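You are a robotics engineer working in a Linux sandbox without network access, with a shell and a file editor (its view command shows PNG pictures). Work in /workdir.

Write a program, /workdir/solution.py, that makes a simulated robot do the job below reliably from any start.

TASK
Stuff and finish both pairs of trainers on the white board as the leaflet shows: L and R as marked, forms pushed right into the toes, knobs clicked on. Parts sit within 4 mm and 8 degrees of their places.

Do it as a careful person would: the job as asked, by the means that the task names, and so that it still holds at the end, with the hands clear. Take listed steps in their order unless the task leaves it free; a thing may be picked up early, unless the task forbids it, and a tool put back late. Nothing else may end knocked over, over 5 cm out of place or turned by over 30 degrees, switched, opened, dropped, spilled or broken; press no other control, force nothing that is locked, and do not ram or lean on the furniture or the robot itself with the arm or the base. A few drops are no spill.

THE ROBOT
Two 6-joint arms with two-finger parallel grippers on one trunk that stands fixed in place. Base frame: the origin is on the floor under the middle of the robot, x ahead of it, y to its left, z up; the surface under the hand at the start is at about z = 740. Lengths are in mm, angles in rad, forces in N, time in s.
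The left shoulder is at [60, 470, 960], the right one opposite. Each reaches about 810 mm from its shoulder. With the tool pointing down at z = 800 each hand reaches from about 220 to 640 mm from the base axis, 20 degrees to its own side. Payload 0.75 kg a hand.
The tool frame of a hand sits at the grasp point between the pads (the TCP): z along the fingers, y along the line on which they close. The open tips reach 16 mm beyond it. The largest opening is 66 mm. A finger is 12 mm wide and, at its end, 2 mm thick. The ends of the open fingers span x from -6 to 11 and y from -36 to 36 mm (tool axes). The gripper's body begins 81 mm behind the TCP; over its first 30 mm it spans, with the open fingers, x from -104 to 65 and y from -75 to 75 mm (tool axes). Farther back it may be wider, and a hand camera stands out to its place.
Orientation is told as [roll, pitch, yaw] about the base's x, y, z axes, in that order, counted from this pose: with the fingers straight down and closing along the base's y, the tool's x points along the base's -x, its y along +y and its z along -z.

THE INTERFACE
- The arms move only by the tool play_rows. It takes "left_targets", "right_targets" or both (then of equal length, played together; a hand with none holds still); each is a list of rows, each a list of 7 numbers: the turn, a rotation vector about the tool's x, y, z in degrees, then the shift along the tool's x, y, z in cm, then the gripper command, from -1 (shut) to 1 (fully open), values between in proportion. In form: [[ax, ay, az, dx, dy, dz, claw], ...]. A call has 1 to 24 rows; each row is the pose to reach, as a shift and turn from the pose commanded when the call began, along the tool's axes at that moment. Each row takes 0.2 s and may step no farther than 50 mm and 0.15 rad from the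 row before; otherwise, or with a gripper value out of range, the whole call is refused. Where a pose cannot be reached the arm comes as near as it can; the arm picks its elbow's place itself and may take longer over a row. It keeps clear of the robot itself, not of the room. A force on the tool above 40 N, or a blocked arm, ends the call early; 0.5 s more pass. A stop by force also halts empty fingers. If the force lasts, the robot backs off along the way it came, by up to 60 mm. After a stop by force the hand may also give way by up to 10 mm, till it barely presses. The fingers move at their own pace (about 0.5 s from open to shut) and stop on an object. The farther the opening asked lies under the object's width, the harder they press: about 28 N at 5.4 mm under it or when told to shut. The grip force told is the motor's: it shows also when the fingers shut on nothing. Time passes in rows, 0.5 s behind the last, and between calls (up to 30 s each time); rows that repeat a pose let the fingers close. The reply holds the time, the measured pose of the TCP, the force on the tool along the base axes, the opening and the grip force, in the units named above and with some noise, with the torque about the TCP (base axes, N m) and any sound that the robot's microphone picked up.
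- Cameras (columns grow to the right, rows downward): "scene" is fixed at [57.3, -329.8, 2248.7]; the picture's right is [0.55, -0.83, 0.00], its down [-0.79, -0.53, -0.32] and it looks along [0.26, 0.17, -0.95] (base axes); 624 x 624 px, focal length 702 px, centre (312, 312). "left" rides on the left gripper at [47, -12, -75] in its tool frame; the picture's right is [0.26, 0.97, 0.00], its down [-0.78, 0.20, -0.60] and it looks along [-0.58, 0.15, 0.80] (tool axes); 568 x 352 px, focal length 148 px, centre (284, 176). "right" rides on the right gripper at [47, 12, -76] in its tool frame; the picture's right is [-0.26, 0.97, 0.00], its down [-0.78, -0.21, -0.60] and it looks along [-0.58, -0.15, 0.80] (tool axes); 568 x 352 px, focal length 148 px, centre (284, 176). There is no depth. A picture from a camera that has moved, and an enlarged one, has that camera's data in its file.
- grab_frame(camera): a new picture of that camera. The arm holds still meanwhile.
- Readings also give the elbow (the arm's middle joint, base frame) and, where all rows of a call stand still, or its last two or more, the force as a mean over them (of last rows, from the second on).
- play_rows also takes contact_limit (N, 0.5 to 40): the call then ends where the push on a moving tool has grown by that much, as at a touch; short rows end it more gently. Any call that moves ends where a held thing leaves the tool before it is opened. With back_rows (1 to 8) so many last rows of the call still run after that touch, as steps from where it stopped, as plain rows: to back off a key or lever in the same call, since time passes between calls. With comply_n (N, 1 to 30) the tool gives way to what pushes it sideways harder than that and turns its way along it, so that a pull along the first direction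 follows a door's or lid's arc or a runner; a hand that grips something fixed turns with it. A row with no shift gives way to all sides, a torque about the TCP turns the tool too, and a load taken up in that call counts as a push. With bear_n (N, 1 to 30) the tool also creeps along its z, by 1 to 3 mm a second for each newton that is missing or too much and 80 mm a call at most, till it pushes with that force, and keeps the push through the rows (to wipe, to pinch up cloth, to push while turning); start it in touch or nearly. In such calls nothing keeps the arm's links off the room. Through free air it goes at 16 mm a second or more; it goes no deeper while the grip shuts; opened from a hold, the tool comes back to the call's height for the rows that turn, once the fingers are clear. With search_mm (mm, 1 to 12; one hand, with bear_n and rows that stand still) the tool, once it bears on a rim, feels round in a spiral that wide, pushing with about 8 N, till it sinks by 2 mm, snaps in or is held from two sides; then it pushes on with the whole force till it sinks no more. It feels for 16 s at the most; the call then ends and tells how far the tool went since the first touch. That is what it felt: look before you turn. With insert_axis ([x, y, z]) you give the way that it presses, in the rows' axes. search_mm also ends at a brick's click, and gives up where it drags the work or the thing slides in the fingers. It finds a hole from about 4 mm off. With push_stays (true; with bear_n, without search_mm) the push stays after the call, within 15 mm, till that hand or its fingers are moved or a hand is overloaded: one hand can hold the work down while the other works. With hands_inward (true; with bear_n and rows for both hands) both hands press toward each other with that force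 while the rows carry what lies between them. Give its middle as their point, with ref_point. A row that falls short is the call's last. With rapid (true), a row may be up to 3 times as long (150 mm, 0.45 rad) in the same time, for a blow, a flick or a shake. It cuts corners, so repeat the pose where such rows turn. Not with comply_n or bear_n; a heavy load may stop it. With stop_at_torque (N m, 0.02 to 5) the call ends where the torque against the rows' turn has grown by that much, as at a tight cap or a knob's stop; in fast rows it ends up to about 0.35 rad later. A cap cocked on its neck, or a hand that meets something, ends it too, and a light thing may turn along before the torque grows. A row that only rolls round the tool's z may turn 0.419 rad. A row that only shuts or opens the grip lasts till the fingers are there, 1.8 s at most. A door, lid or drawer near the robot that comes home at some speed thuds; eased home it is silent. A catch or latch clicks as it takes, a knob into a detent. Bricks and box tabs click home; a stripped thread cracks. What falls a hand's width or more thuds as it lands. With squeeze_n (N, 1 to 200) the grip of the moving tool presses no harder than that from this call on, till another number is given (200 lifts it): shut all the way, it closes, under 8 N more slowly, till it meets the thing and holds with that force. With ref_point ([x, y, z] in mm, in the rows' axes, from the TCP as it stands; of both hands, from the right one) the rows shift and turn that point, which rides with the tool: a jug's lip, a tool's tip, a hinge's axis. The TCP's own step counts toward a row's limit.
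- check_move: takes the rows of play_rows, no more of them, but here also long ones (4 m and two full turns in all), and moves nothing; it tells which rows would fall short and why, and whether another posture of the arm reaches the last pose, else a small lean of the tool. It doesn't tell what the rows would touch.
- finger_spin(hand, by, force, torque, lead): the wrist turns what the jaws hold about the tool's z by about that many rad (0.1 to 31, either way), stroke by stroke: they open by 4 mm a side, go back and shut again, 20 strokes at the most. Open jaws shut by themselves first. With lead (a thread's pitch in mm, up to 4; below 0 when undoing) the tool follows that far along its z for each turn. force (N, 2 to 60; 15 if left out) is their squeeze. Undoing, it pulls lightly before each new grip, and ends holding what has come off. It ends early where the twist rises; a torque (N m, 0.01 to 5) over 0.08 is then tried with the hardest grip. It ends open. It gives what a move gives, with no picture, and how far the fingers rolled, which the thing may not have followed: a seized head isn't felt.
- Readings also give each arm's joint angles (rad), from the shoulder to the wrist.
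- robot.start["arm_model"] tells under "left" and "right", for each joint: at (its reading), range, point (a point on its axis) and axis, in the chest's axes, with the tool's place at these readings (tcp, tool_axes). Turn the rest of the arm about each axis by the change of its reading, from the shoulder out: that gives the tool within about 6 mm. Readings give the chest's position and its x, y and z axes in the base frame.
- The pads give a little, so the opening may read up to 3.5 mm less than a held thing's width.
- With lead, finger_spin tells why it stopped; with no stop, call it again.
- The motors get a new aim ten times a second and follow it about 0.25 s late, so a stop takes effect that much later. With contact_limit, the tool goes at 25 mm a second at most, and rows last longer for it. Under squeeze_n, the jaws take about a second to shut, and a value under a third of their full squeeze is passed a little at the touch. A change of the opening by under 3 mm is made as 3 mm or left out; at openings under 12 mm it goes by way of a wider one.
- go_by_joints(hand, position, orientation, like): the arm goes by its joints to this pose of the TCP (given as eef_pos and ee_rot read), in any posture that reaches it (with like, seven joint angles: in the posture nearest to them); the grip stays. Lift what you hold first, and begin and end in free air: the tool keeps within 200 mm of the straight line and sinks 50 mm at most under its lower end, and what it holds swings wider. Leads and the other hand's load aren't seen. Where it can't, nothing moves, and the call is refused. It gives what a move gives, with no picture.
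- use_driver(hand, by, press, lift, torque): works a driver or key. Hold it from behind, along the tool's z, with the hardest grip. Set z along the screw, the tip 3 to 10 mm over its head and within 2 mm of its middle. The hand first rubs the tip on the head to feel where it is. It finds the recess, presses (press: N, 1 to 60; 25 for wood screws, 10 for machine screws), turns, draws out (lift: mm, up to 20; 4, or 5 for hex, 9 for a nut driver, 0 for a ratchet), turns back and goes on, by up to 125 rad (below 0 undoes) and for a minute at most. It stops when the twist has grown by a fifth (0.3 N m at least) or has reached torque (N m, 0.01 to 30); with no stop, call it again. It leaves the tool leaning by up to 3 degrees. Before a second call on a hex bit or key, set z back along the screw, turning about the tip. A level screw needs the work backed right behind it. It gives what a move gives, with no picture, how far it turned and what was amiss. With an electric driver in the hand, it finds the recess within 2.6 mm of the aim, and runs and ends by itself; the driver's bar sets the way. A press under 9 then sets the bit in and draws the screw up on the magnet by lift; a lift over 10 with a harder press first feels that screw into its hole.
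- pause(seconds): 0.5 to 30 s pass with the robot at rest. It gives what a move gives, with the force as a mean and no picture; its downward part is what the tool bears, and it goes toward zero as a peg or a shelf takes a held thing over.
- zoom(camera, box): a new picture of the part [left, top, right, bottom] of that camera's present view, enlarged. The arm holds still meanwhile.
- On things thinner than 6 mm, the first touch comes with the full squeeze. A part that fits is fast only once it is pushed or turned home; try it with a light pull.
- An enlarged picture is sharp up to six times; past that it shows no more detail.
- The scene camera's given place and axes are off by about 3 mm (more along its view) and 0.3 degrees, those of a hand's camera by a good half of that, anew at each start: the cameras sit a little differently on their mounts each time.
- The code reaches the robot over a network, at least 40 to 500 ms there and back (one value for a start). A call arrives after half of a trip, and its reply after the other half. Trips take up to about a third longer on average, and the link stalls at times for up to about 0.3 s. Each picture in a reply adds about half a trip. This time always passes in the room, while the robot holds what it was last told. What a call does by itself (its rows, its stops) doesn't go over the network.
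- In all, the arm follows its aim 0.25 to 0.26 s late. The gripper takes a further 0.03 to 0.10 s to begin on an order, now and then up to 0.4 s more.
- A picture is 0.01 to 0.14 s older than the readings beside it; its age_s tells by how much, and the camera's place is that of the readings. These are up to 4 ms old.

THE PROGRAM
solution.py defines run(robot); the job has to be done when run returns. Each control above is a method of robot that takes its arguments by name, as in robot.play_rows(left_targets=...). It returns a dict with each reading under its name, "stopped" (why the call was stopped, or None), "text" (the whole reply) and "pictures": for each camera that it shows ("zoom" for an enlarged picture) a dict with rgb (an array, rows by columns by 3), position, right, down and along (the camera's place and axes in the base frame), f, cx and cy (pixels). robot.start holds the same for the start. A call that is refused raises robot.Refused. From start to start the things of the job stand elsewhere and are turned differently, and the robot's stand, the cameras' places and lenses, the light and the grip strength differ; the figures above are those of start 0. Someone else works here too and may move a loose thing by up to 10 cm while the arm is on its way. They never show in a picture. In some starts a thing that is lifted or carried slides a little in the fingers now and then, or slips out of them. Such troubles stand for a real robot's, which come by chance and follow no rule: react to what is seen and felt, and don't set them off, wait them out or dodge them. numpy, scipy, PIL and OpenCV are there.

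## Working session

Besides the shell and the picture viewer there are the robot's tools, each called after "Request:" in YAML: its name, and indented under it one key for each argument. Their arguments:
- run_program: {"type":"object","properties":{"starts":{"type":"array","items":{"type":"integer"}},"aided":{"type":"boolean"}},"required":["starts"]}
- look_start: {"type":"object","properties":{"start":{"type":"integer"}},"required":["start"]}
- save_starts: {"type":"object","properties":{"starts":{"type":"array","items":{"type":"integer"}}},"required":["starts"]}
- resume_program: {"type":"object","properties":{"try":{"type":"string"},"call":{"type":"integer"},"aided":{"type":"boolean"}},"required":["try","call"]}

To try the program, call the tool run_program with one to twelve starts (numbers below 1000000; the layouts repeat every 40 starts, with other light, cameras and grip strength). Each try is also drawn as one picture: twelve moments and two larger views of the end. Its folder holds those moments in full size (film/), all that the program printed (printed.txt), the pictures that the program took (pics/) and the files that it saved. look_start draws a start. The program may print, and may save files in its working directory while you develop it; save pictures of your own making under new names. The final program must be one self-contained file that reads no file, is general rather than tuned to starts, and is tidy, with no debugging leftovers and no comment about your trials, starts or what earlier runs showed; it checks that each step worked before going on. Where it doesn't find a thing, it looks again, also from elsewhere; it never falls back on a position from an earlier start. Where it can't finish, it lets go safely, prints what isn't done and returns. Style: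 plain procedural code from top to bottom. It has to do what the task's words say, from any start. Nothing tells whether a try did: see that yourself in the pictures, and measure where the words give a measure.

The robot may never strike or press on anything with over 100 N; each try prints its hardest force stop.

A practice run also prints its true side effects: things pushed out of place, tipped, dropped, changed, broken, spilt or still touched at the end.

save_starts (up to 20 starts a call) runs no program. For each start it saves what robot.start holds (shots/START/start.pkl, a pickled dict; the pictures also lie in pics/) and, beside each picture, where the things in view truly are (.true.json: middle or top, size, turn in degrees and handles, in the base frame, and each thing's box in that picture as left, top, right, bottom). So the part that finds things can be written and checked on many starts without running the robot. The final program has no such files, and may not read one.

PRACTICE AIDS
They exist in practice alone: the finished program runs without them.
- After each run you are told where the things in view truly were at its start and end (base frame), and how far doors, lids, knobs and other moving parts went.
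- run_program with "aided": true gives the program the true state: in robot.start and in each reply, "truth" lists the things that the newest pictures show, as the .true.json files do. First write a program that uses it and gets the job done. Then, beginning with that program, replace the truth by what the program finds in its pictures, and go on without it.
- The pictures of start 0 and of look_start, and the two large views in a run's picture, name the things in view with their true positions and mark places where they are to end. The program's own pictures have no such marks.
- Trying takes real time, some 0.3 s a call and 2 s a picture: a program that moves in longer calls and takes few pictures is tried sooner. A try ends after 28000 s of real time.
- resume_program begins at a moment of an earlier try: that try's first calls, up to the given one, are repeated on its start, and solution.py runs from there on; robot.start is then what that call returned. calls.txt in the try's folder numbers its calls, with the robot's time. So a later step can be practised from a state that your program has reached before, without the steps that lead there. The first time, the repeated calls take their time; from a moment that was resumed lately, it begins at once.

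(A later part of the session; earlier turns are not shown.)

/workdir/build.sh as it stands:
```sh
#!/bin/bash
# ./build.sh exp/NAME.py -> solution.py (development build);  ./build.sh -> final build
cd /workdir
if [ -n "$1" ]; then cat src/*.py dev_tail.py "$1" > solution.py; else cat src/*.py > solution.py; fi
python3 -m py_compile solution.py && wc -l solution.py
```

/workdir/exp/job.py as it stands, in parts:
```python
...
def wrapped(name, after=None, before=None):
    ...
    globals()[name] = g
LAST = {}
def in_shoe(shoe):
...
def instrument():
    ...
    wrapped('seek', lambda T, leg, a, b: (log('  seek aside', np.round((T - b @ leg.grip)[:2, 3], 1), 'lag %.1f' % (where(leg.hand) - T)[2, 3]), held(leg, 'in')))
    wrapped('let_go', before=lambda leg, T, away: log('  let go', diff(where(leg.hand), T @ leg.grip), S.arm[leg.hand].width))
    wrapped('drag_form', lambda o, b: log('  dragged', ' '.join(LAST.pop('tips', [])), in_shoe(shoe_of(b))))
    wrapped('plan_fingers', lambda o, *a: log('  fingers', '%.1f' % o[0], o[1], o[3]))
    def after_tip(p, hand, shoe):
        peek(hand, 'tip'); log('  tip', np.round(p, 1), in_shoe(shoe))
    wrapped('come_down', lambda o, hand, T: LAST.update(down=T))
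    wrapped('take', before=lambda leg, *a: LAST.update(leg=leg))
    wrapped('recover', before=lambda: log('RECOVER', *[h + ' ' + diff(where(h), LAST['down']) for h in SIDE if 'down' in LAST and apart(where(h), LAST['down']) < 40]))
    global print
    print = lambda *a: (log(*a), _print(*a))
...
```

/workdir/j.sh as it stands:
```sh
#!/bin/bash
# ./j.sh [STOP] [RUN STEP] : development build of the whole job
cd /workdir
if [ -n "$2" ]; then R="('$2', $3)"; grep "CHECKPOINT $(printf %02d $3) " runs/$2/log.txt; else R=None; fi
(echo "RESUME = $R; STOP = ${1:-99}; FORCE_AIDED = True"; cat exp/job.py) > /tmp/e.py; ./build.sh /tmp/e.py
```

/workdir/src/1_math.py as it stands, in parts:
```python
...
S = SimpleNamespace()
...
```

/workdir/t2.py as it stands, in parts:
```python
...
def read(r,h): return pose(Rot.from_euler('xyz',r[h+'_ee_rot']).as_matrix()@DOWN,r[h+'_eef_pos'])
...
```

Request:
run_program:
  starts: [3,18,6,10,5,14,16,17,2,15]
  aided: true

```text
start 3: the program ran to its end; ended at 957 s after 619 calls; force stops 0; side effects: none; picture: runs/057_start3/film.png
truly, at the start (base frame, mm): small black trainer middle [591.0, -303.0, 787.0], turned -63.0 degrees; small shoe form middle [494.0, 424.0, 756.0], turned 129.0 degrees; small black trainer middle [725.0, 436.0, 787.0], turned 48.0 degrees; small shoe form middle [472.0, 287.0, 756.0], turned -153.0 degrees; small orange trainer middle [657.0, 233.0, 787.0], turned 79.0 degrees; small shoe form middle [407.0, -296.0, 756.0], turned 19.0 degrees; small orange trainer middle [675.0, -515.0, 787.0], turned 101.0 degrees; small shoe form middle [410.0, -450.0, 756.0], turned 4.0 degrees; black size ring middle [423.0, -135.0, 747.0], turned -43.0 degrees; orange size ring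 middle [386.0, -80.0, 747.0], turned -86.0 degrees; yellow lot card middle [413.0, -195.0, 782.0], turned -5.0 degrees; lacing knob middle [422.0, 150.0, 746.0], turned -76.0 degrees; lacing knob middle [440.0, 64.0, 746.0], turned -53.0 degrees; lacing knob middle [379.0, 20.0, 746.0], turned 79.0 degrees; lacing knob middle [431.0, -21.0, 746.0], turned -30.0 degrees; small black left trainer tongue middle [592.0, -302.0, 805.0], turned to 0.0 degrees (shut -40.0, open 75.0)
truly, at the end (base frame, mm): small black trainer middle [590.0, 115.0, 795.0], turned -90.0 degrees; small shoe form middle [494.0, 424.0, 756.0], turned 129.0 degrees; small black trainer middle [590.0, 16.0, 795.0], turned -90.0 degrees; small shoe form middle [638.0, 113.0, 783.0], turned -91.0 degrees; small orange trainer middle [589.0, -86.0, 795.0], turned -90.0 degrees; small shoe form middle [634.0, -84.0, 783.0], turned -90.0 degrees; small orange trainer middle [590.0, -185.0, 795.0], turned -91.0 degrees; small shoe form middle [637.0, 15.0, 783.0], turned -90.0 degrees; black size ring middle [423.0, -135.0, 747.0], turned -43.0 degrees; orange size ring middle [386.0, -80.0, 747.0], turned -86.0 degrees; yellow lot card middle [413.0, -195.0, 782.0], turned -5.0 degrees; lacing knob middle [422.0, 150.0, 746.0], turned -76.0 degrees; lacing knob middle [440.0, 64.0, 746.0], turned -53.0 degrees; lacing knob middle [379.0, 20.0, 746.0], turned 79.0 degrees; lacing knob middle [431.0, -21.0, 746.0], turned -30.0 degrees
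truly, parts that move: small black left trainer tongue turns from -40 (shut) to 75 (open) degrees: 0 at the start, -5 to 54.3 on the way, 1.8 at the end; small orange left trainer tongue turns from -40 (shut) to 75 (open) degrees: 0 at the start, -0.3 to 54.2 on the way, 1.7 at the end; small black right trainer tongue turns from -40 (shut) to 75 (open) degrees: 0 at the start, -0.4 to 56.1 on the way, 1.5 at the end; small orange right trainer tongue turns from -40 (shut) to 75 (open) degrees: 0 at the start, -2.5 to 1.9 on the way, 0.5 at the end
Trouble: no grip and no way are free
Trouble: no grip and no way are free
Trouble: no grip and no way are free
Trouble: no grip and no way are free
Trouble: no grip and no way are free
FAILED at 21 a form in the toe of the orange R trainer

start 18: the program ran to its end; ended at 1819 s after 1156 calls; force stops 0; side effects: none; picture: runs/057_start18/film.png
truly, at the start (base frame, mm): small black trainer middle [605.0, -330.0, 787.0], turned -85.0 degrees; small shoe form middle [409.0, 402.0, 756.0], turned -6.0 degrees; small black trainer middle [617.0, 422.0, 787.0], turned 173.0 degrees; small shoe form middle [423.0, 249.0, 756.0], turned 176.0 degrees; small orange trainer middle [587.0, 236.0, 787.0], turned -97.0 degrees; small shoe form middle [409.0, -315.0, 756.0], turned 0.0 degrees; small orange trainer middle [602.0, -488.0, 787.0], turned 73.0 degrees; small shoe form middle [406.0, -453.0, 756.0], turned 49.0 degrees; black size ring middle [378.0, -123.0, 747.0], turned -177.0 degrees; orange size ring middle [434.0, -84.0, 747.0], turned -72.0 degrees; yellow lot card middle [426.0, -186.0, 782.0], turned -3.0 degrees; lacing knob middle [424.0, 149.0, 746.0], turned -121.0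 degrees; lacing knob middle [442.0, 39.0, 746.0], turned -110.0 degrees; lacing knob middle [382.0, 77.0, 746.0], turned 136.0 degrees; lacing knob middle [388.0, 16.0, 746.0], turned -34.0 degrees; small orange left trainer tongue middle [589.0, 236.0, 805.0], turned to 0.0 degrees (shut -40.0, open 75.0)
truly, at the end (base frame, mm): small black trainer middle [590.0, 115.0, 795.0], turned -90.0 degrees; small shoe form middle [637.0, 16.0, 783.0], turned -89.0 degrees; small black trainer middle [591.0, 14.0, 795.0], turned -90.0 degrees; small shoe form middle [638.0, 113.0, 783.0], turned -92.0 degrees; small orange trainer middle [589.0, -86.0, 795.0], turned -90.0 degrees; small shoe form middle [634.0, -182.0, 783.0], turned -86.0 degrees; small orange trainer middle [589.0, -185.0, 795.0], turned -90.0 degrees; small shoe form middle [636.0, -87.0, 783.0], turned -88.0 degrees; black size ring middle [478.0, 64.0, 763.0], turned -88.0 degrees; orange size ring middle [477.0, -134.0, 763.0], turned -87.0 degrees; yellow lot card middle [706.0, -35.0, 793.0], turned 90.0 degrees; lacing knob middle [632.0, 115.0, 822.0], turned 151.0 degrees; lacing knob middle [632.0, 14.0, 822.0], turned -148.0 degrees; lacing knob middle [630.0, -185.0, 822.0], turned 134.0 degrees; lacing knob middle [630.0, -86.0, 822.0], turned -38.0 degrees
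truly, parts that move: small orange left trainer tongue turns from -40 (shut) to 75 (open) degrees: 0 at the start, 0 to 54.3 on the way, 0.8 at the end; small black left trainer tongue turns from -40 (shut) to 75 (open) degrees: 0 at the start, -1.8 to 50.9 on the way, 0.8 at the end; small black right trainer tongue turns from -40 (shut) to 75 (open) degrees: 0.3 at the start, -0.4 to 55.9 on the way, 0.5 at the end; small orange right trainer tongue turns from -40 (shut) to 75 (open) degrees: 0 at the start, -1.2 to 54.3 on the way, 0.3 at the end
Trouble: the black R shoe is not where it was

start 6: the program ran to its end; ended at 2136 s after 1330 calls; force stops 0; side effects: none; picture: runs/057_start6/film.png
truly, at the start (base frame, mm): small black trainer middle [584.0, -252.0, 787.0], turned -90.0 degrees; small shoe form middle [455.0, 475.0, 756.0], turned -19.0 degrees; small black trainer middle [639.0, 444.0, 787.0], turned -107.0 degrees; small shoe form middle [420.0, 271.0, 756.0], turned 177.0 degrees; small orange trainer middle [586.0, 282.0, 787.0], turned -93.0 degrees; small shoe form middle [409.0, -289.0, 756.0], turned 1.0 degrees; small orange trainer middle [609.0, -479.0, 787.0], turned -120.0 degrees; small shoe form middle [422.0, -424.0, 756.0], turned -20.0 degrees; black size ring middle [398.0, -86.0, 747.0], turned 142.0 degrees; orange size ring middle [433.0, -30.0, 747.0], turned -113.0 degrees; yellow lot card middle [401.0, -145.0, 782.0], turned 0.0 degrees; lacing knob middle [412.0, 177.0, 746.0], turned -155.0 degrees; lacing knob middle [402.0, 128.0, 746.0], turned -93.0 degrees; lacing knob middle [429.0, 73.0, 746.0], turned -141.0 degrees; lacing knob middle [404.0, 23.0, 746.0], turned -97.0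 degrees; card stand middle [401.0, -145.0, 749.0], turned 0.0 degrees
truly, at the end (base frame, mm): small black trainer middle [591.0, 165.0, 795.0], turned -90.0 degrees; small shoe form middle [637.0, 161.0, 783.0], turned -93.0 degrees; small black trainer middle [591.0, 66.0, 795.0], turned -92.0 degrees; small shoe form middle [638.0, 65.0, 783.0], turned -89.0 degrees; small orange trainer middle [592.0, -35.0, 795.0], turned -87.0 degrees; small shoe form middle [636.0, -133.0, 783.0], turned -88.0 degrees; small orange trainer middle [590.0, -134.0, 795.0], turned -91.0 degrees; small shoe form middle [639.0, -35.0, 783.0], turned -88.0 degrees; black size ring middle [476.0, 115.0, 763.0], turned 175.0 degrees; orange size ring middle [477.0, -85.0, 763.0], turned -132.0 degrees; yellow lot card middle [708.0, 19.0, 799.0], turned 90.0 degrees; lacing knob middle [632.0, 65.0, 822.0], turned 90.0 degrees; lacing knob middle [633.0, -33.0, 822.0], turned -94.0 degrees; lacing knob middle [632.0, 165.0, 822.0], turned 177.0 degrees; lacing knob middle [631.0, -135.0, 822.0], turned -85.0 degrees
truly, parts that move: small orange left trainer tongue turns from -40 (shut) to 75 (open) degrees: 0 at the start, -2.7 to 58.2 on the way, 0.7 at the end; small black left trainer tongue turns from -40 (shut) to 75 (open) degrees: 0 at the start, -1.3 to 53.5 on the way, 0.5 at the end; small black right trainer tongue turns from -40 (shut) to 75 (open) degrees: 0 at the start, -1.1 to 48.1 on the way, 0.8 at the end; small orange right trainer tongue turns from -40 (shut) to 75 (open) degrees: 0 at the start, -0.3 to 54.3 on the way, 0.7 at the end
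Trouble: something keeps the hand from the black L shoe
Trouble: the form does not move in the black R shoe
Trouble: something keeps the hand from the black L shoe
Trouble: the card is not where it was
Trouble: the card is not to be seen
Trouble: the card is not to be seen
Trouble: the card is not to be seen
Trouble: the card is not to be seen
FAILED at 36 the card in its slot

start 10: the program ran to its end; ended at 1973 s after 1151 calls; force stops 0; side effects: none; picture: runs/057_start10/film.png
truly, at the start (base frame, mm): small black trainer middle [513.0, -194.0, 787.0], turned -89.0 degrees; small shoe form middle [369.0, 603.0, 756.0], turned -40.0 degrees; small black trainer middle [583.0, 594.0, 787.0], turned 62.0 degrees; small shoe form middle [329.0, 383.0, 756.0], turned 173.0 degrees; small orange trainer middle [520.0, 395.0, 787.0], turned -103.0 degrees; small shoe form middle [325.0, -134.0, 756.0], turned 22.0 degrees; small orange trainer middle [533.0, -375.0, 787.0], turned 175.0 degrees; small shoe form middle [330.0, -287.0, 756.0], turned -27.0 degrees; black size ring middle [335.0, 59.0, 747.0], turned 122.0 degrees; orange size ring middle [263.0, 281.0, 747.0], turned 103.0 degrees; yellow lot card middle [320.0, -37.0, 782.0], turned -6.0 degrees; lacing knob middle [329.0, 297.0, 746.0], turned -91.0 degrees; lacing knob middle [338.0, 237.0, 746.0], turned -109.0 degrees; lacing knob middle [320.0, 180.0, 746.0], turned 158.0 degrees; lacing knob middle [307.0, 111.0, 746.0], turned -101.0 degrees; small black left trainer tongue middle [515.0, -193.0, 805.0], turned to 0.0 degrees (shut -40.0, open 75.0)
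truly, at the end (base frame, mm): small black trainer middle [490.0, 266.0, 795.0], turned -91.0 degrees; small shoe form middle [535.0, 165.0, 783.0], turned -95.0 degrees; small black trainer middle [489.0, 165.0, 795.0], turned -91.0 degrees; small shoe form middle [537.0, 263.0, 783.0], turned -92.0 degrees; small orange trainer middle [491.0, 67.0, 795.0], turned -91.0 degrees; small shoe form middle [536.0, 65.0, 783.0], turned -94.0 degrees; small orange trainer middle [491.0, -35.0, 795.0], turned -88.0 degrees; small shoe form middle [536.0, -33.0, 783.0], turned -87.0 degrees; black size ring middle [378.0, 214.0, 763.0], turned 121.0 degrees; orange size ring middle [378.0, 15.0, 763.0], turned -140.0 degrees; yellow lot card middle [611.0, 116.0, 784.0], turned 91.0 degrees; lacing knob middle [530.0, 164.0, 822.0], turned -91.0 degrees; lacing knob middle [532.0, 66.0, 822.0], turned -109.0 degrees; lacing knob middle [531.0, 266.0, 822.0], turned 158.0 degrees; lacing knob middle [532.0, -34.0, 822.0], turned -101.0 degrees
truly, parts that move: small black left trainer tongue turns from -40 (shut) to 75 (open) degrees: 0 at the start, -2.2 to 54.2 on the way, 1 at the end; small orange left trainer tongue turns from -40 (shut) to 75 (open) degrees: 0 at the start, -1 to 52.3 on the way, -0.3 at the end; small black right trainer tongue turns from -40 (shut) to 75 (open) degrees: 0 at the start, -0.3 to 53.5 on the way, 1.1 at the end; small orange right trainer tongue turns from -40 (shut) to 75 (open) degrees: 0 at the start, -1.2 to 52.6 on the way, 0.2 at the end
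Trouble: the form is not where it was
Trouble: the form is not held
Trouble: the orange R shoe is not where it was
Trouble: the card is not to be seen
Trouble: the card is not where it was
Trouble: the card is not to be seen
Trouble: the card is not to be seen
Trouble: the card is not to be seen
FAILED at 36 the card in its slot

start 5: the program ran to its end; ended at 3435 s after 2138 calls; force stops 0; side effects: none; picture: runs/057_start5/film.png
truly, at the start (base frame, mm): small black trainer middle [595.0, -205.0, 787.0], turned -94.0 degrees; small shoe form middle [388.0, 520.0, 756.0], turned 73.0 degrees; small black trainer middle [555.0, 537.0, 787.0], turned -160.0 degrees; small shoe form middle [351.0, 362.0, 756.0], turned -8.0 degrees; small orange trainer middle [598.0, 357.0, 787.0], turned -88.0 degrees; small shoe form middle [390.0, -206.0, 756.0], turned 9.0 degrees; small orange trainer middle [526.0, -325.0, 787.0], turned -88.0 degrees; small shoe form middle [401.0, -468.0, 756.0], turned 161.0 degrees; black size ring middle [310.0, -232.0, 747.0], turned 147.0 degrees; orange size ring middle [366.0, 19.0, 747.0], turned -58.0 degrees; yellow lot card middle [351.0, -101.0, 782.0], turned 5.0 degrees; lacing knob middle [376.0, 238.0, 746.0], turned 94.0 degrees; lacing knob middle [337.0, 184.0, 746.0], turned -103.0 degrees; lacing knob middle [335.0, 135.0, 746.0], turned -5.0 degrees; lacing knob middle [395.0, 102.0, 746.0], turned 97.0 degrees; card stand middle [351.0, -101.0, 749.0], turned 5.0 degrees
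truly, at the end (base frame, mm): small black trainer middle [540.0, 212.0, 795.0], turned -91.0 degrees; small shoe form middle [585.0, 113.0, 783.0], turned -89.0 degrees; small black trainer middle [540.0, 114.0, 795.0], turned -89.0 degrees; small shoe form middle [582.0, 206.0, 783.0], turned -94.0 degrees; small orange trainer middle [540.0, 15.0, 795.0], turned -90.0 degrees; small shoe form middle [587.0, -84.0, 783.0], turned -90.0 degrees; small orange trainer middle [541.0, -86.0, 795.0], turned -88.0 degrees; black size ring middle [434.0, 152.0, 770.0], turned 150.0 degrees; orange size ring middle [366.0, 19.0, 747.0], turned -58.0 degrees; yellow lot card middle [351.0, -101.0, 782.0], turned 5.0 degrees; lacing knob middle [581.0, 211.0, 822.0], turned 92.0 degrees; lacing knob middle [582.0, 114.0, 822.0], turned 139.0 degrees; lacing knob middle [581.0, 15.0, 822.0], turned -51.0 degrees; lacing knob middle [582.0, -85.0, 822.0], turned 92.0 degrees
truly, parts that move: small orange left trainer tongue turns from -40 (shut) to 75 (open) degrees: 0 at the start, -0.2 to 45.4 on the way, 0.3 at the end; small black left trainer tongue turns from -40 (shut) to 75 (open) degrees: 0 at the start, -1.6 to 53.3 on the way, 0.4 at the end; small black right trainer tongue turns from -40 (shut) to 75 (open) degrees: 0 at the start, -0.3 to 51.6 on the way, -0.3 at the end; small orange right trainer tongue turns from -40 (shut) to 75 (open) degrees: 0 at the start, -0.3 to 54.2 on the way, 0.4 at the end
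Trouble: the right arm was stopped: stopped in row 5 (right hand): the held thing left the tool; the commanded pose is now the measured one
Trouble: something keeps the hand from the black R shoe
Trouble: something keeps the hand from the black R shoe
Trouble: something keeps the hand from the black R shoe
Trouble: something keeps the hand from the black R shoe
Trouble: something keeps the hand from the orange L shoe
Trouble: the form does not move in the black L shoe
Trouble: the form does not move in the black L shoe
Trouble: the form does not move in the black R shoe
Trouble: the right arm was stopped: stopped in row 4 (right hand): the held thing left the tool; the commanded pose is now the measured one
Trouble: something keeps the hand from the orange R shoe
Trouble: something keeps the hand from the knob
Trouble: the knob is not where it was
Trouble: something keeps the hand from the knob
Trouble: something keeps the hand from the knob
Trouble: something keeps the hand from the orange L shoe
Trouble: something keeps the hand from the knob
Trouble: something keeps the hand from the knob
Trouble: something keeps the hand from the black ring
Trouble: the black ring does not go in
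Trouble: no grip and no way are free
Trouble: no grip and no way are free
Trouble: no grip and no way are free
FAILED at 34 the black ring on its peg

start 14: the program ran to its end; ended at 1192 s after 848 calls; force stops 0; side effects: none; picture: runs/057_start14/film.png
truly, at the start (base frame, mm): small black trainer middle [598.0, -252.0, 787.0], turned -81.0 degrees; small shoe form middle [382.0, 423.0, 756.0], turned 54.0 degrees; small black trainer middle [576.0, 479.0, 787.0], turned 34.0 degrees; small shoe form middle [448.0, 284.0, 756.0], turned 161.0 degrees; small orange trainer middle [663.0, 273.0, 787.0], turned 98.0 degrees; small shoe form middle [435.0, -261.0, 756.0], turned -2.0 degrees; small orange trainer middle [618.0, -413.0, 787.0], turned -68.0 degrees; small shoe form middle [402.0, -432.0, 756.0], turned -4.0 degrees; black size ring middle [432.0, -73.0, 747.0], turned 63.0 degrees; orange size ring middle [367.0, -90.0, 747.0], turned 46.0 degrees; yellow lot card middle [418.0, -153.0, 782.0], turned 0.0 degrees; lacing knob middle [404.0, 187.0, 746.0], turned -23.0 degrees; lacing knob middle [445.0, 117.0, 746.0], turned -78.0 degrees; lacing knob middle [412.0, 67.0, 746.0], turned -154.0 degrees; lacing knob middle [404.0, -16.0, 746.0], turned -70.0 degrees; card stand middle [418.0, -153.0, 749.0], turned 0.0 degrees
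truly, at the end (base frame, mm): small black trainer middle [589.0, 164.0, 795.0], turned -89.0 degrees; small shoe form middle [637.0, 164.0, 783.0], turned -93.0 degrees; small black trainer middle [598.0, 69.0, 795.0], turned -93.0 degrees; small shoe form middle [617.0, 65.0, 783.0], turned -108.0 degrees; small orange trainer middle [591.0, -37.0, 795.0], turned -89.0 degrees; small shoe form middle [435.0, -261.0, 756.0], turned -2.0 degrees; small orange trainer middle [589.0, -135.0, 795.0], turned -91.0 degrees; small shoe form middle [402.0, -432.0, 756.0], turned -4.0 degrees; black size ring middle [432.0, -73.0, 747.0], turned 63.0 degrees; orange size ring middle [367.0, -90.0, 747.0], turned 46.0 degrees; yellow lot card middle [418.0, -153.0, 782.0], turned 0.0 degrees; lacing knob middle [404.0, 187.0, 746.0], turned -23.0 degrees; lacing knob middle [445.0, 117.0, 746.0], turned -78.0 degrees; lacing knob middle [412.0, 67.0, 746.0], turned -154.0 degrees; lacing knob middle [404.0, -16.0, 746.0], turned -70.0 degrees
truly, parts that move: small orange left trainer tongue turns from -40 (shut) to 75 (open) degrees: 0 at the start, -0.7 to 4.3 on the way, 0.3 at the end; small black left trainer tongue turns from -40 (shut) to 75 (open) degrees: 0 at the start, -4.7 to 52.8 on the way, 1.4 at the end; small black right trainer tongue turns from -40 (shut) to 75 (open) degrees: 0 at the start, -1.2 to 48.9 on the way, -1.1 at the end; small orange right trainer tongue turns from -40 (shut) to 75 (open) degrees: 0 at the start, 0 to 0.3 on the way, 0.2 at the end
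Trouble: the left arm was stopped: stopped in row 5 (left hand): the held thing left the tool; the commanded pose is now the measured one
Trouble: the right arm was stopped: stopped in row 5 (right hand): the held thing left the tool; the commanded pose is now the measured one
Trouble: the form does not move in the black R shoe
Trouble: the form does not move in the black R shoe
Trouble: the form does not move in the black R shoe
Trouble: the form does not move in the black R shoe
Trouble: the form does not move in the black R shoe
FAILED at 13 a form in the toe of the black R trainer

start 16: the program ran to its end; ended at 2512 s after 1312 calls; force stops 2, the hardest at 40 N; side effects: none; picture: runs/057_start16/film.png
truly, at the start (base frame, mm): small black trainer middle [690.0, -251.0, 787.0], turned -99.0 degrees; small shoe form middle [434.0, 490.0, 756.0], turned -134.0 degrees; small black trainer middle [629.0, 483.0, 787.0], turned -141.0 degrees; small shoe form middle [414.0, 316.0, 756.0], turned 162.0 degrees; small orange trainer middle [587.0, 310.0, 787.0], turned -88.0 degrees; small shoe form middle [435.0, -254.0, 756.0], turned -5.0 degrees; small orange trainer middle [708.0, -416.0, 787.0], turned -71.0 degrees; small shoe form middle [458.0, -485.0, 756.0], turned 168.0 degrees; black size ring middle [433.0, 20.0, 747.0], turned 137.0 degrees; orange size ring middle [439.0, -51.0, 747.0], turned 152.0 degrees; yellow lot card middle [407.0, -115.0, 782.0], turned -17.0 degrees; lacing knob middle [390.0, 210.0, 746.0], turned 117.0 degrees; lacing knob middle [444.0, 164.0, 746.0], turned 15.0 degrees; lacing knob middle [432.0, 97.0, 746.0], turned -61.0 degrees; lacing knob middle [381.0, 24.0, 746.0], turned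 -91.0 degrees; card stand middle [407.0, -115.0, 749.0], turned -17.0 degrees
truly, at the end (base frame, mm): small black trainer middle [589.0, 164.0, 795.0], turned -89.0 degrees; small shoe form middle [634.0, 162.0, 783.0], turned -92.0 degrees; small black trainer middle [591.0, 64.0, 795.0], turned -91.0 degrees; small shoe form middle [629.0, 66.0, 783.0], turned -101.0 degrees; small orange trainer middle [590.0, -37.0, 795.0], turned -90.0 degrees; small shoe form middle [634.0, -131.0, 783.0], turned -88.0 degrees; small orange trainer middle [590.0, -135.0, 795.0], turned -90.0 degrees; black size ring middle [477.0, 114.0, 763.0], turned 138.0 degrees; orange size ring middle [476.0, -84.0, 763.0], turned -179.0 degrees; yellow lot card middle [712.0, 12.0, 784.0], turned 88.0 degrees; lacing knob middle [632.0, 64.0, 822.0], turned 31.0 degrees; lacing knob middle [631.0, 165.0, 822.0], turned -29.0 degrees; lacing knob middle [631.0, -135.0, 822.0], turned -51.0 degrees; lacing knob middle [631.0, -36.0, 822.0], turned -65.0 degrees
truly, parts that move: small orange left trainer tongue turns from -40 (shut) to 75 (open) degrees: 0 at the start, 0 to 46.5 on the way, 0.5 at the end; small black left trainer tongue turns from -40 (shut) to 75 (open) degrees: 0 at the start, -0.3 to 54.2 on the way, 0.5 at the end; small black right trainer tongue turns from -40 (shut) to 75 (open) degrees: 0 at the start, -0.9 to 49.8 on the way, 0.5 at the end; small orange right trainer tongue turns from -40 (shut) to 75 (open) degrees: 0 at the start, -0.1 to 51.1 on the way, 1 at the end
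Trouble: the left arm was stopped: stopped in row 2 (left hand): the force on the tool passed its limit at 40 N (the readings are from after the stop); the commanded pose is now the measured one
Trouble: the knob is not where it was
Trouble: the orange ring does not go in
Trouble: something keeps the hand from the card
Trouble: the card is not where it was
Trouble: the card is not to be seen
Trouble: the card is not to be seen
Trouble: the card is not to be seen
FAILED at 36 the card in its slot

start 17: the program ran to its end; ended at 1280 s after 799 calls; force stops 0; side effects: none; picture: runs/057_start17/film.png
truly, at the start (base frame, mm): small black trainer middle [558.0, -209.0, 787.0], turned -89.0 degrees; small shoe form middle [406.0, 506.0, 756.0], turned -127.0 degrees; small black trainer middle [635.0, 484.0, 787.0], turned -102.0 degrees; small shoe form middle [359.0, 357.0, 756.0], turned 168.0 degrees; small orange trainer middle [559.0, 309.0, 787.0], turned -93.0 degrees; small shoe form middle [385.0, -205.0, 756.0], turned -176.0 degrees; small orange trainer middle [539.0, -414.0, 787.0], turned 23.0 degrees; small shoe form middle [378.0, -348.0, 756.0], turned 161.0 degrees; black size ring middle [328.0, -12.0, 747.0], turned -171.0 degrees; orange size ring middle [386.0, -20.0, 747.0], turned -111.0 degrees; yellow lot card middle [351.0, -81.0, 782.0], turned -7.0 degrees; lacing knob middle [342.0, 242.0, 746.0], turned -97.0 degrees; lacing knob middle [365.0, 174.0, 746.0], turned -9.0 degrees; lacing knob middle [364.0, 33.0, 746.0], turned -96.0 degrees; lacing knob middle [389.0, 85.0, 746.0], turned 164.0 degrees; card stand middle [351.0, -81.0, 749.0], turned -7.0 degrees
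truly, at the end (base frame, mm): small black trainer middle [540.0, 213.0, 795.0], turned -90.0 degrees; small shoe form middle [586.0, 211.0, 783.0], turned -92.0 degrees; small black trainer middle [541.0, 117.0, 795.0], turned -91.0 degrees; small shoe form middle [586.0, 114.0, 783.0], turned -92.0 degrees; small orange trainer middle [540.0, 16.0, 795.0], turned -91.0 degrees; small shoe form middle [586.0, -81.0, 783.0], turned -87.0 degrees; small orange trainer middle [540.0, -84.0, 795.0], turned -91.0 degrees; small shoe form middle [587.0, 13.0, 783.0], turned -92.0 degrees; black size ring middle [328.0, -12.0, 747.0], turned -171.0 degrees; orange size ring middle [386.0, -20.0, 747.0], turned -111.0 degrees; yellow lot card middle [351.0, -81.0, 782.0], turned -7.0 degrees; lacing knob middle [582.0, 115.0, 822.0], turned -81.0 degrees; lacing knob middle [582.0, 214.0, 822.0], turned -10.0 degrees; lacing knob middle [364.0, 33.0, 746.0], turned -96.0 degrees; lacing knob middle [389.0, 85.0, 746.0], turned 164.0 degrees
truly, parts that move: small orange left trainer tongue turns from -40 (shut) to 75 (open) degrees: 0.1 at the start, -0.3 to 53.9 on the way, 1.2 at the end; small black left trainer tongue turns from -40 (shut) to 75 (open) degrees: 0 at the start, -0.3 to 53.9 on the way, 0.6 at the end; small black right trainer tongue turns from -40 (shut) to 75 (open) degrees: 0 at the start, -1.1 to 52.2 on the way, 0.4 at the end; small orange right trainer tongue turns from -40 (shut) to 75 (open) degrees: 0 at the start, 0 to 49.6 on the way, 1.5 at the end
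Trouble: the black R shoe is not where it was
Trouble: the knob is not where it was
Trouble: the knob is not where it was
Trouble: the knob is not where it was
Trouble: the knob is not where it was
Trouble: the knob is not where it was
FAILED at 30 a knob on the orange L trainer

start 2: the program ran to its end; ended at 1532 s after 1060 calls; force stops 0; side effects: none; picture: runs/057_start2/film.png
truly, at the start (base frame, mm): small black trainer middle [509.0, -208.0, 787.0], turned -92.0 degrees; small shoe form middle [492.0, 503.0, 756.0], turned 122.0 degrees; small black trainer middle [622.0, 539.0, 787.0], turned -8.0 degrees; small shoe form middle [324.0, 370.0, 756.0], turned 177.0 degrees; small orange trainer middle [488.0, 319.0, 787.0], turned -90.0 degrees; small shoe form middle [337.0, -174.0, 756.0], turned 6.0 degrees; small orange trainer middle [562.0, -351.0, 787.0], turned -102.0 degrees; small shoe form middle [347.0, -405.0, 756.0], turned 152.0 degrees; black size ring middle [359.0, -266.0, 747.0], turned -38.0 degrees; orange size ring middle [313.0, -316.0, 747.0], turned 179.0 degrees; yellow lot card middle [323.0, -18.0, 782.0], turned 14.0 degrees; lacing knob middle [334.0, 132.0, 746.0], turned -63.0 degrees; lacing knob middle [318.0, 261.0, 746.0], turned -125.0 degrees; lacing knob middle [282.0, 179.0, 746.0], turned -114.0 degrees; lacing knob middle [276.0, 72.0, 746.0], turned -84.0 degrees; small black left trainer tongue middle [511.0, -208.0, 805.0], turned to 0.0 degrees (shut -40.0, open 75.0)
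truly, at the end (base frame, mm): small black trainer middle [490.0, 215.0, 795.0], turned -91.0 degrees; small shoe form middle [534.0, 115.0, 783.0], turned -91.0 degrees; small black trainer middle [489.0, 116.0, 795.0], turned -90.0 degrees; small shoe form middle [537.0, 212.0, 783.0], turned -92.0 degrees; small orange trainer middle [491.0, 17.0, 795.0], turned -91.0 degrees; small shoe form middle [536.0, -80.0, 783.0], turned -88.0 degrees; small orange trainer middle [491.0, -85.0, 795.0], turned -88.0 degrees; small shoe form middle [538.0, 13.0, 783.0], turned -90.0 degrees; black size ring middle [377.0, 164.0, 763.0], turned 75.0 degrees; orange size ring middle [377.0, -35.0, 763.0], turned -152.0 degrees; yellow lot card middle [606.0, 66.0, 793.0], turned 90.0 degrees; lacing knob middle [530.0, 115.0, 822.0], turned -64.0 degrees; lacing knob middle [532.0, 17.0, 822.0], turned 130.0 degrees; lacing knob middle [531.0, 215.0, 822.0], turned -120.0 degrees; lacing knob middle [532.0, -84.0, 822.0], turned -128.0 degrees
truly, parts that move: small black left trainer tongue turns from -40 (shut) to 75 (open) degrees: 0 at the start, -0.3 to 53.9 on the way, 0.9 at the end; small orange left trainer tongue turns from -40 (shut) to 75 (open) degrees: 0 at the start, 0 to 43.6 on the way, 0.5 at the end; small black right trainer tongue turns from -40 (shut) to 75 (open) degrees: 0 at the start, -0.3 to 53.7 on the way, 0.3 at the end; small orange right trainer tongue turns from -40 (shut) to 75 (open) degrees: 0 at the start, 0 to 54.2 on the way, 0.1 at the end
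Trouble: the left arm was stopped: out of reach
Trouble: the left arm was stopped: stopped in row 4 (left hand): the held thing left the tool; the commanded pose is now the measured one
Trouble: the left arm was stopped: out of reach

start 15: the program ran to its end; ended at 2062 s after 1154 calls; force stops 0; side effects: none; picture: runs/057_start15/film.png
truly, at the start (base frame, mm): small black trainer middle [576.0, -196.0, 787.0], turned -72.0 degrees; small shoe form middle [387.0, 459.0, 756.0], turned -146.0 degrees; small black trainer middle [609.0, 571.0, 787.0], turned 81.0 degrees; small shoe form middle [365.0, 327.0, 756.0], turned 0.0 degrees; small orange trainer middle [575.0, 387.0, 787.0], turned 137.0 degrees; small shoe form middle [385.0, -225.0, 756.0], turned 25.0 degrees; small orange trainer middle [706.0, -337.0, 787.0], turned -90.0 degrees; small shoe form middle [404.0, -417.0, 756.0], turned 171.0 degrees; black size ring middle [358.0, -51.0, 747.0], turned 45.0 degrees; orange size ring middle [395.0, 8.0, 747.0], turned -6.0 degrees; yellow lot card middle [375.0, -108.0, 782.0], turned -5.0 degrees; lacing knob middle [391.0, 195.0, 746.0], turned -171.0 degrees; lacing knob middle [371.0, 74.0, 746.0], turned 27.0 degrees; lacing knob middle [321.0, 138.0, 746.0], turned -65.0 degrees; lacing knob middle [337.0, 8.0, 746.0], turned 157.0 degrees; card stand middle [375.0, -108.0, 749.0], turned -5.0 degrees
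truly, at the end (base frame, mm): small black trainer middle [541.0, 214.0, 795.0], turned -89.0 degrees; small shoe form middle [589.0, 212.0, 783.0], turned -90.0 degrees; small black trainer middle [540.0, 114.0, 795.0], turned -91.0 degrees; small shoe form middle [585.0, 112.0, 783.0], turned -92.0 degrees; small orange trainer middle [540.0, 15.0, 795.0], turned -92.0 degrees; small shoe form middle [583.0, -84.0, 783.0], turned -88.0 degrees; small orange trainer middle [539.0, -85.0, 795.0], turned -90.0 degrees; black size ring middle [428.0, 164.0, 763.0], turned 72.0 degrees; orange size ring middle [426.0, -35.0, 763.0], turned -21.0 degrees; yellow lot card middle [656.0, 70.0, 799.0], turned 90.0 degrees; lacing knob middle [582.0, 113.0, 822.0], turned -173.0 degrees; lacing knob middle [580.0, -86.0, 822.0], turned 26.0 degrees; lacing knob middle [581.0, 14.0, 822.0], turned 177.0 degrees; lacing knob middle [582.0, 215.0, 822.0], turned -7.0 degrees
truly, parts that move: small orange left trainer tongue turns from -40 (shut) to 75 (open) degrees: 0 at the start, -0.2 to 53.7 on the way, 0.8 at the end; small black left trainer tongue turns from -40 (shut) to 75 (open) degrees: 0 at the start, -0.2 to 53 on the way, 1.2 at the end; small black right trainer tongue turns from -40 (shut) to 75 (open) degrees: 0 at the start, -0.3 to 53.5 on the way, 0.3 at the end; small orange right trainer tongue turns from -40 (shut) to 75 (open) degrees: 0 at the start, -0.3 to 53.2 on the way, 0.4 at the end
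Trouble: the card is not where it was
Trouble: the card is not to be seen
Trouble: the card is not to be seen
Trouble: the card is not to be seen
Trouble: the card is not to be seen
FAILED at 36 the card in its slot
```

```bash
cd /workdir; grep -h "RECOVER" runs/057_start5/log.txt runs/057_start6/log.txt runs/057_start16/log.txt | cut -c1-120; grep -h " cal " runs/057_start5/log.txt; grep -B6 -m1 "something keeps" runs/057_start5/log.txt | cut -c1-200; grep -B4 -m1 "something keeps" runs/057_start6/log.txt | cut -c1-200
```

```text
[55] RECOVER right dp [ 1.5  1.2 26.4] dr [ 0.5 -0.5 -0.5]
[172] RECOVER left dp [-2.7  0.4 -4.3] dr [-0.2  0.3 -0.5]
[193] RECOVER left dp [-2.5 -1.7 -4.4] dr [-0.4 -0.1 -0.2]
[214] RECOVER left dp [-4.6 -3.3 -4.1] dr [-0.2  0.1 -0.4]
[259] RECOVER left dp [-3.9 -2.6 -4.2] dr [-0.2  0.2 -0.9]
[306] RECOVER left dp [-2.  -3.4  6. ] dr [-0.5  0.2 -0.3]
[570] RECOVER
[666] RECOVER
[879] RECOVER
[1110] RECOVER
[1286] RECOVER right dp [1.4 0.3 5.3] dr [-0.3 -0.1  0.4]
[1506] RECOVER left dp [ 0.2 -3.5  4.5] dr [-1.4 -0.3 -0.1]
[1610] RECOVER
[1632] RECOVER left dp [-1.1 -2.6  4.2] dr [-0.9  0.2 -0.5]
[1654] RECOVER left dp [-0.6 -4.6  5.2] dr [-1.6 -0.3 -0.6]
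[1770] RECOVER left dp [-2.7 -2.   4.2] dr [-0.  -0.1 -0.8]
[1816] RECOVER left dp [ 0.6 -4.   5.5] dr [-1.2 -0.3 -0.9]
[1838] RECOVER left dp [ 0.5 -4.5  7.3] dr [-1.4 -0.5 -0.8]
[1958] RECOVER left dp [-2.3 -4.4  7.3] dr [-1.4  0.  -0.6]
[2080] RECOVER
[2106] RECOVER
[2121] RECOVER
[126] RECOVER left dp [ 1.6 -0.6  5.6] dr [-0.1 -0.1 -0.2]
[502] RECOVER
[830] RECOVER left dp [ 2.3 -1.   4.7] dr [-0.2 -0.3  0.4]
[1030] RECOVER
[1106] RECOVER
[1180] RECOVER
[1254] RECOVER
[128] RECOVER
[668] RECOVER
[999] RECOVER
[1047] RECOVER left dp [-1.3  3.4 -4.5] dr [ 0.1 -0.3 -0. ]
[1086] RECOVER
[1162] RECOVER
[1236] RECOVER
[18] cal left 7 [0.2 0.2 0.2 0.4 0.1 0.1 0.3]
[34] cal right 7 [0.2 0.4 0.2 0.3 0.2 0.2 0.3]
[139]  leg black R shoe cost 3.1 [('l', 4, '(3.3 50.0 8.0 @0.0)')]
[141]   sight black R shoe True 111/128 (16.4 472.2 0.0 @-70.3) moved [-1.3 -0.4] truth-me [ 3.2 -1.6 -0. ] yaw 0.1 tilt 0/0
[153]   held width 18.5 q [ 0.67  0.85  0.86 -0.24  1.09  0.79] truth-me [ 6.1  5.2 -7.5] yaw -8.0 tilt 9/0
[161]   let go dp [ 1.2 -2.9  6.8] dr [-0.9 -1.3 -1. ] 18.7
[163]  leg black R shoe cost 3.1 [('l', 4, '(3.3 50.0 8.0 @0.0)')]
[165]   sight black R shoe True 120/140 (3.0 65.8 12.4 @-6.9) moved [-0.3 15.8] truth-me [ 0.1 -1.4  0.9] yaw -0.3 tilt 7/6
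[172] Trouble: something keeps the hand from the black R shoe
[103]   sight black L shoe True 104/136 (0.6 147.1 8.0 @-0.4) moved [-2.7 -2.9] truth-me [-0.2 -1.   0. ] yaw 0.3 tilt 0/0
[117]   let go dp [-0.2  0.5  1.5] dr [-0.7 -0.   0.7] 18.6
[119]  leg black L shoe cost 3.1 [('l', 224, '(3.3 150.0 8.0 @0.0)')]
[121]   sight black L shoe True 100/126 (-2.1 148.6 8.9 @-1.8) moved [-5.4 -1.4] truth-me [ 0.2 -0.7  0.2] yaw -0.3 tilt 2/1
[126] Trouble: something keeps the hand from the black L shoe
```

```bash
cd /workdir; ls runs/057_start5 | grep -v "^v\|^ck" ; sed -n 165,173p runs/057_start5/calls.txt | cut -c1-250; grep -h "let go" runs/057_start5/log.txt | head -12
```

```text
calls.txt
film
film.png
log.txt
pics
printed.txt
solution.py
165 280.8 s zoom
166 282.9 s play_rows
167 284.1 s play_rows
168 285.4 s play_rows
169 286.6 s play_rows
170 288.0 s play_rows
171 289.5 s play_rows
172 290.7 s play_rows
173 296.4 s play_rows
[86]   let go dp [-0.2  0.5  0. ] dr [ 0.   0.4 -0.5] 18.7
[113]   let go dp [ 1.1 -1.2  4.5] dr [-1.4 -0.2  1.1] 18.7
[135]   let go dp [ 1.3 -0.4 -0.4] dr [-0.6 -0.3  0. ] 18.7
[161]   let go dp [ 1.2 -2.9  6.8] dr [-0.9 -1.3 -1. ] 18.7
[248]   let go dp [-0.4 -3.   5.1] dr [-1.6 -1.   0.1] 18.9
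[295]   let go dp [ 0.7 -0.8  2.4] dr [-0.   0.3 -0.7] 18.5
[339]   let go dp [-2.2 -2.   0.2] dr [-1.   0.6  0.3] 18.7
[361]   let go dp [-0.8 -3.8  3.4] dr [-1.6 -0.6  0.3] 18.9
[383]   let go dp [-0.7  0.  -0.1] dr [-0.3  0.6  0.2] 18.5
[407]   let go dp [-0.1 -0.2  1. ] dr [-0.4 -0.   0.8] 18.7
[425]   let go dp [-0.2  0.2  0.4] dr [-0.2  0.3 -0.1] 18.7
[441]   let go dp [-0.2 -0.3 -0.3] dr [-0.1 -0.1  0.3] 18.7
```

```bash
cd /workdir; python3 - <<'E'
s=open('exp/job.py').read()
s=s.replace("    wrapped('recover',","""    def rec_before(hand, path, *a): LAST['mv'] = dict(hand=hand, q0=S.arm[hand].q.copy(), aim0=S.arm[hand].aim.copy(), path=np.array(path), load=S.arm[hand].load, who=[f.name for f in traceback.extract_stack()[-8:-2] if f.name != 'g'], call=S.robot.n, clock=S.robot.clock)
    def rec_after(o, hand, path, *a): pickle.dump(dict(LAST['mv'], q=S.arm[hand].q, aim=S.arm[hand].aim), MOVES); MOVES.flush()
    wrapped('follow', rec_after, rec_before)
    wrapped('recover',""",1)
s=s.replace("LAST = {}","LAST = {}; MOVES = open('moves.pkl', 'wb')")
open('exp/job.py','w').write(s)
E
./j.sh 4
```

```text
1991 solution.py
```

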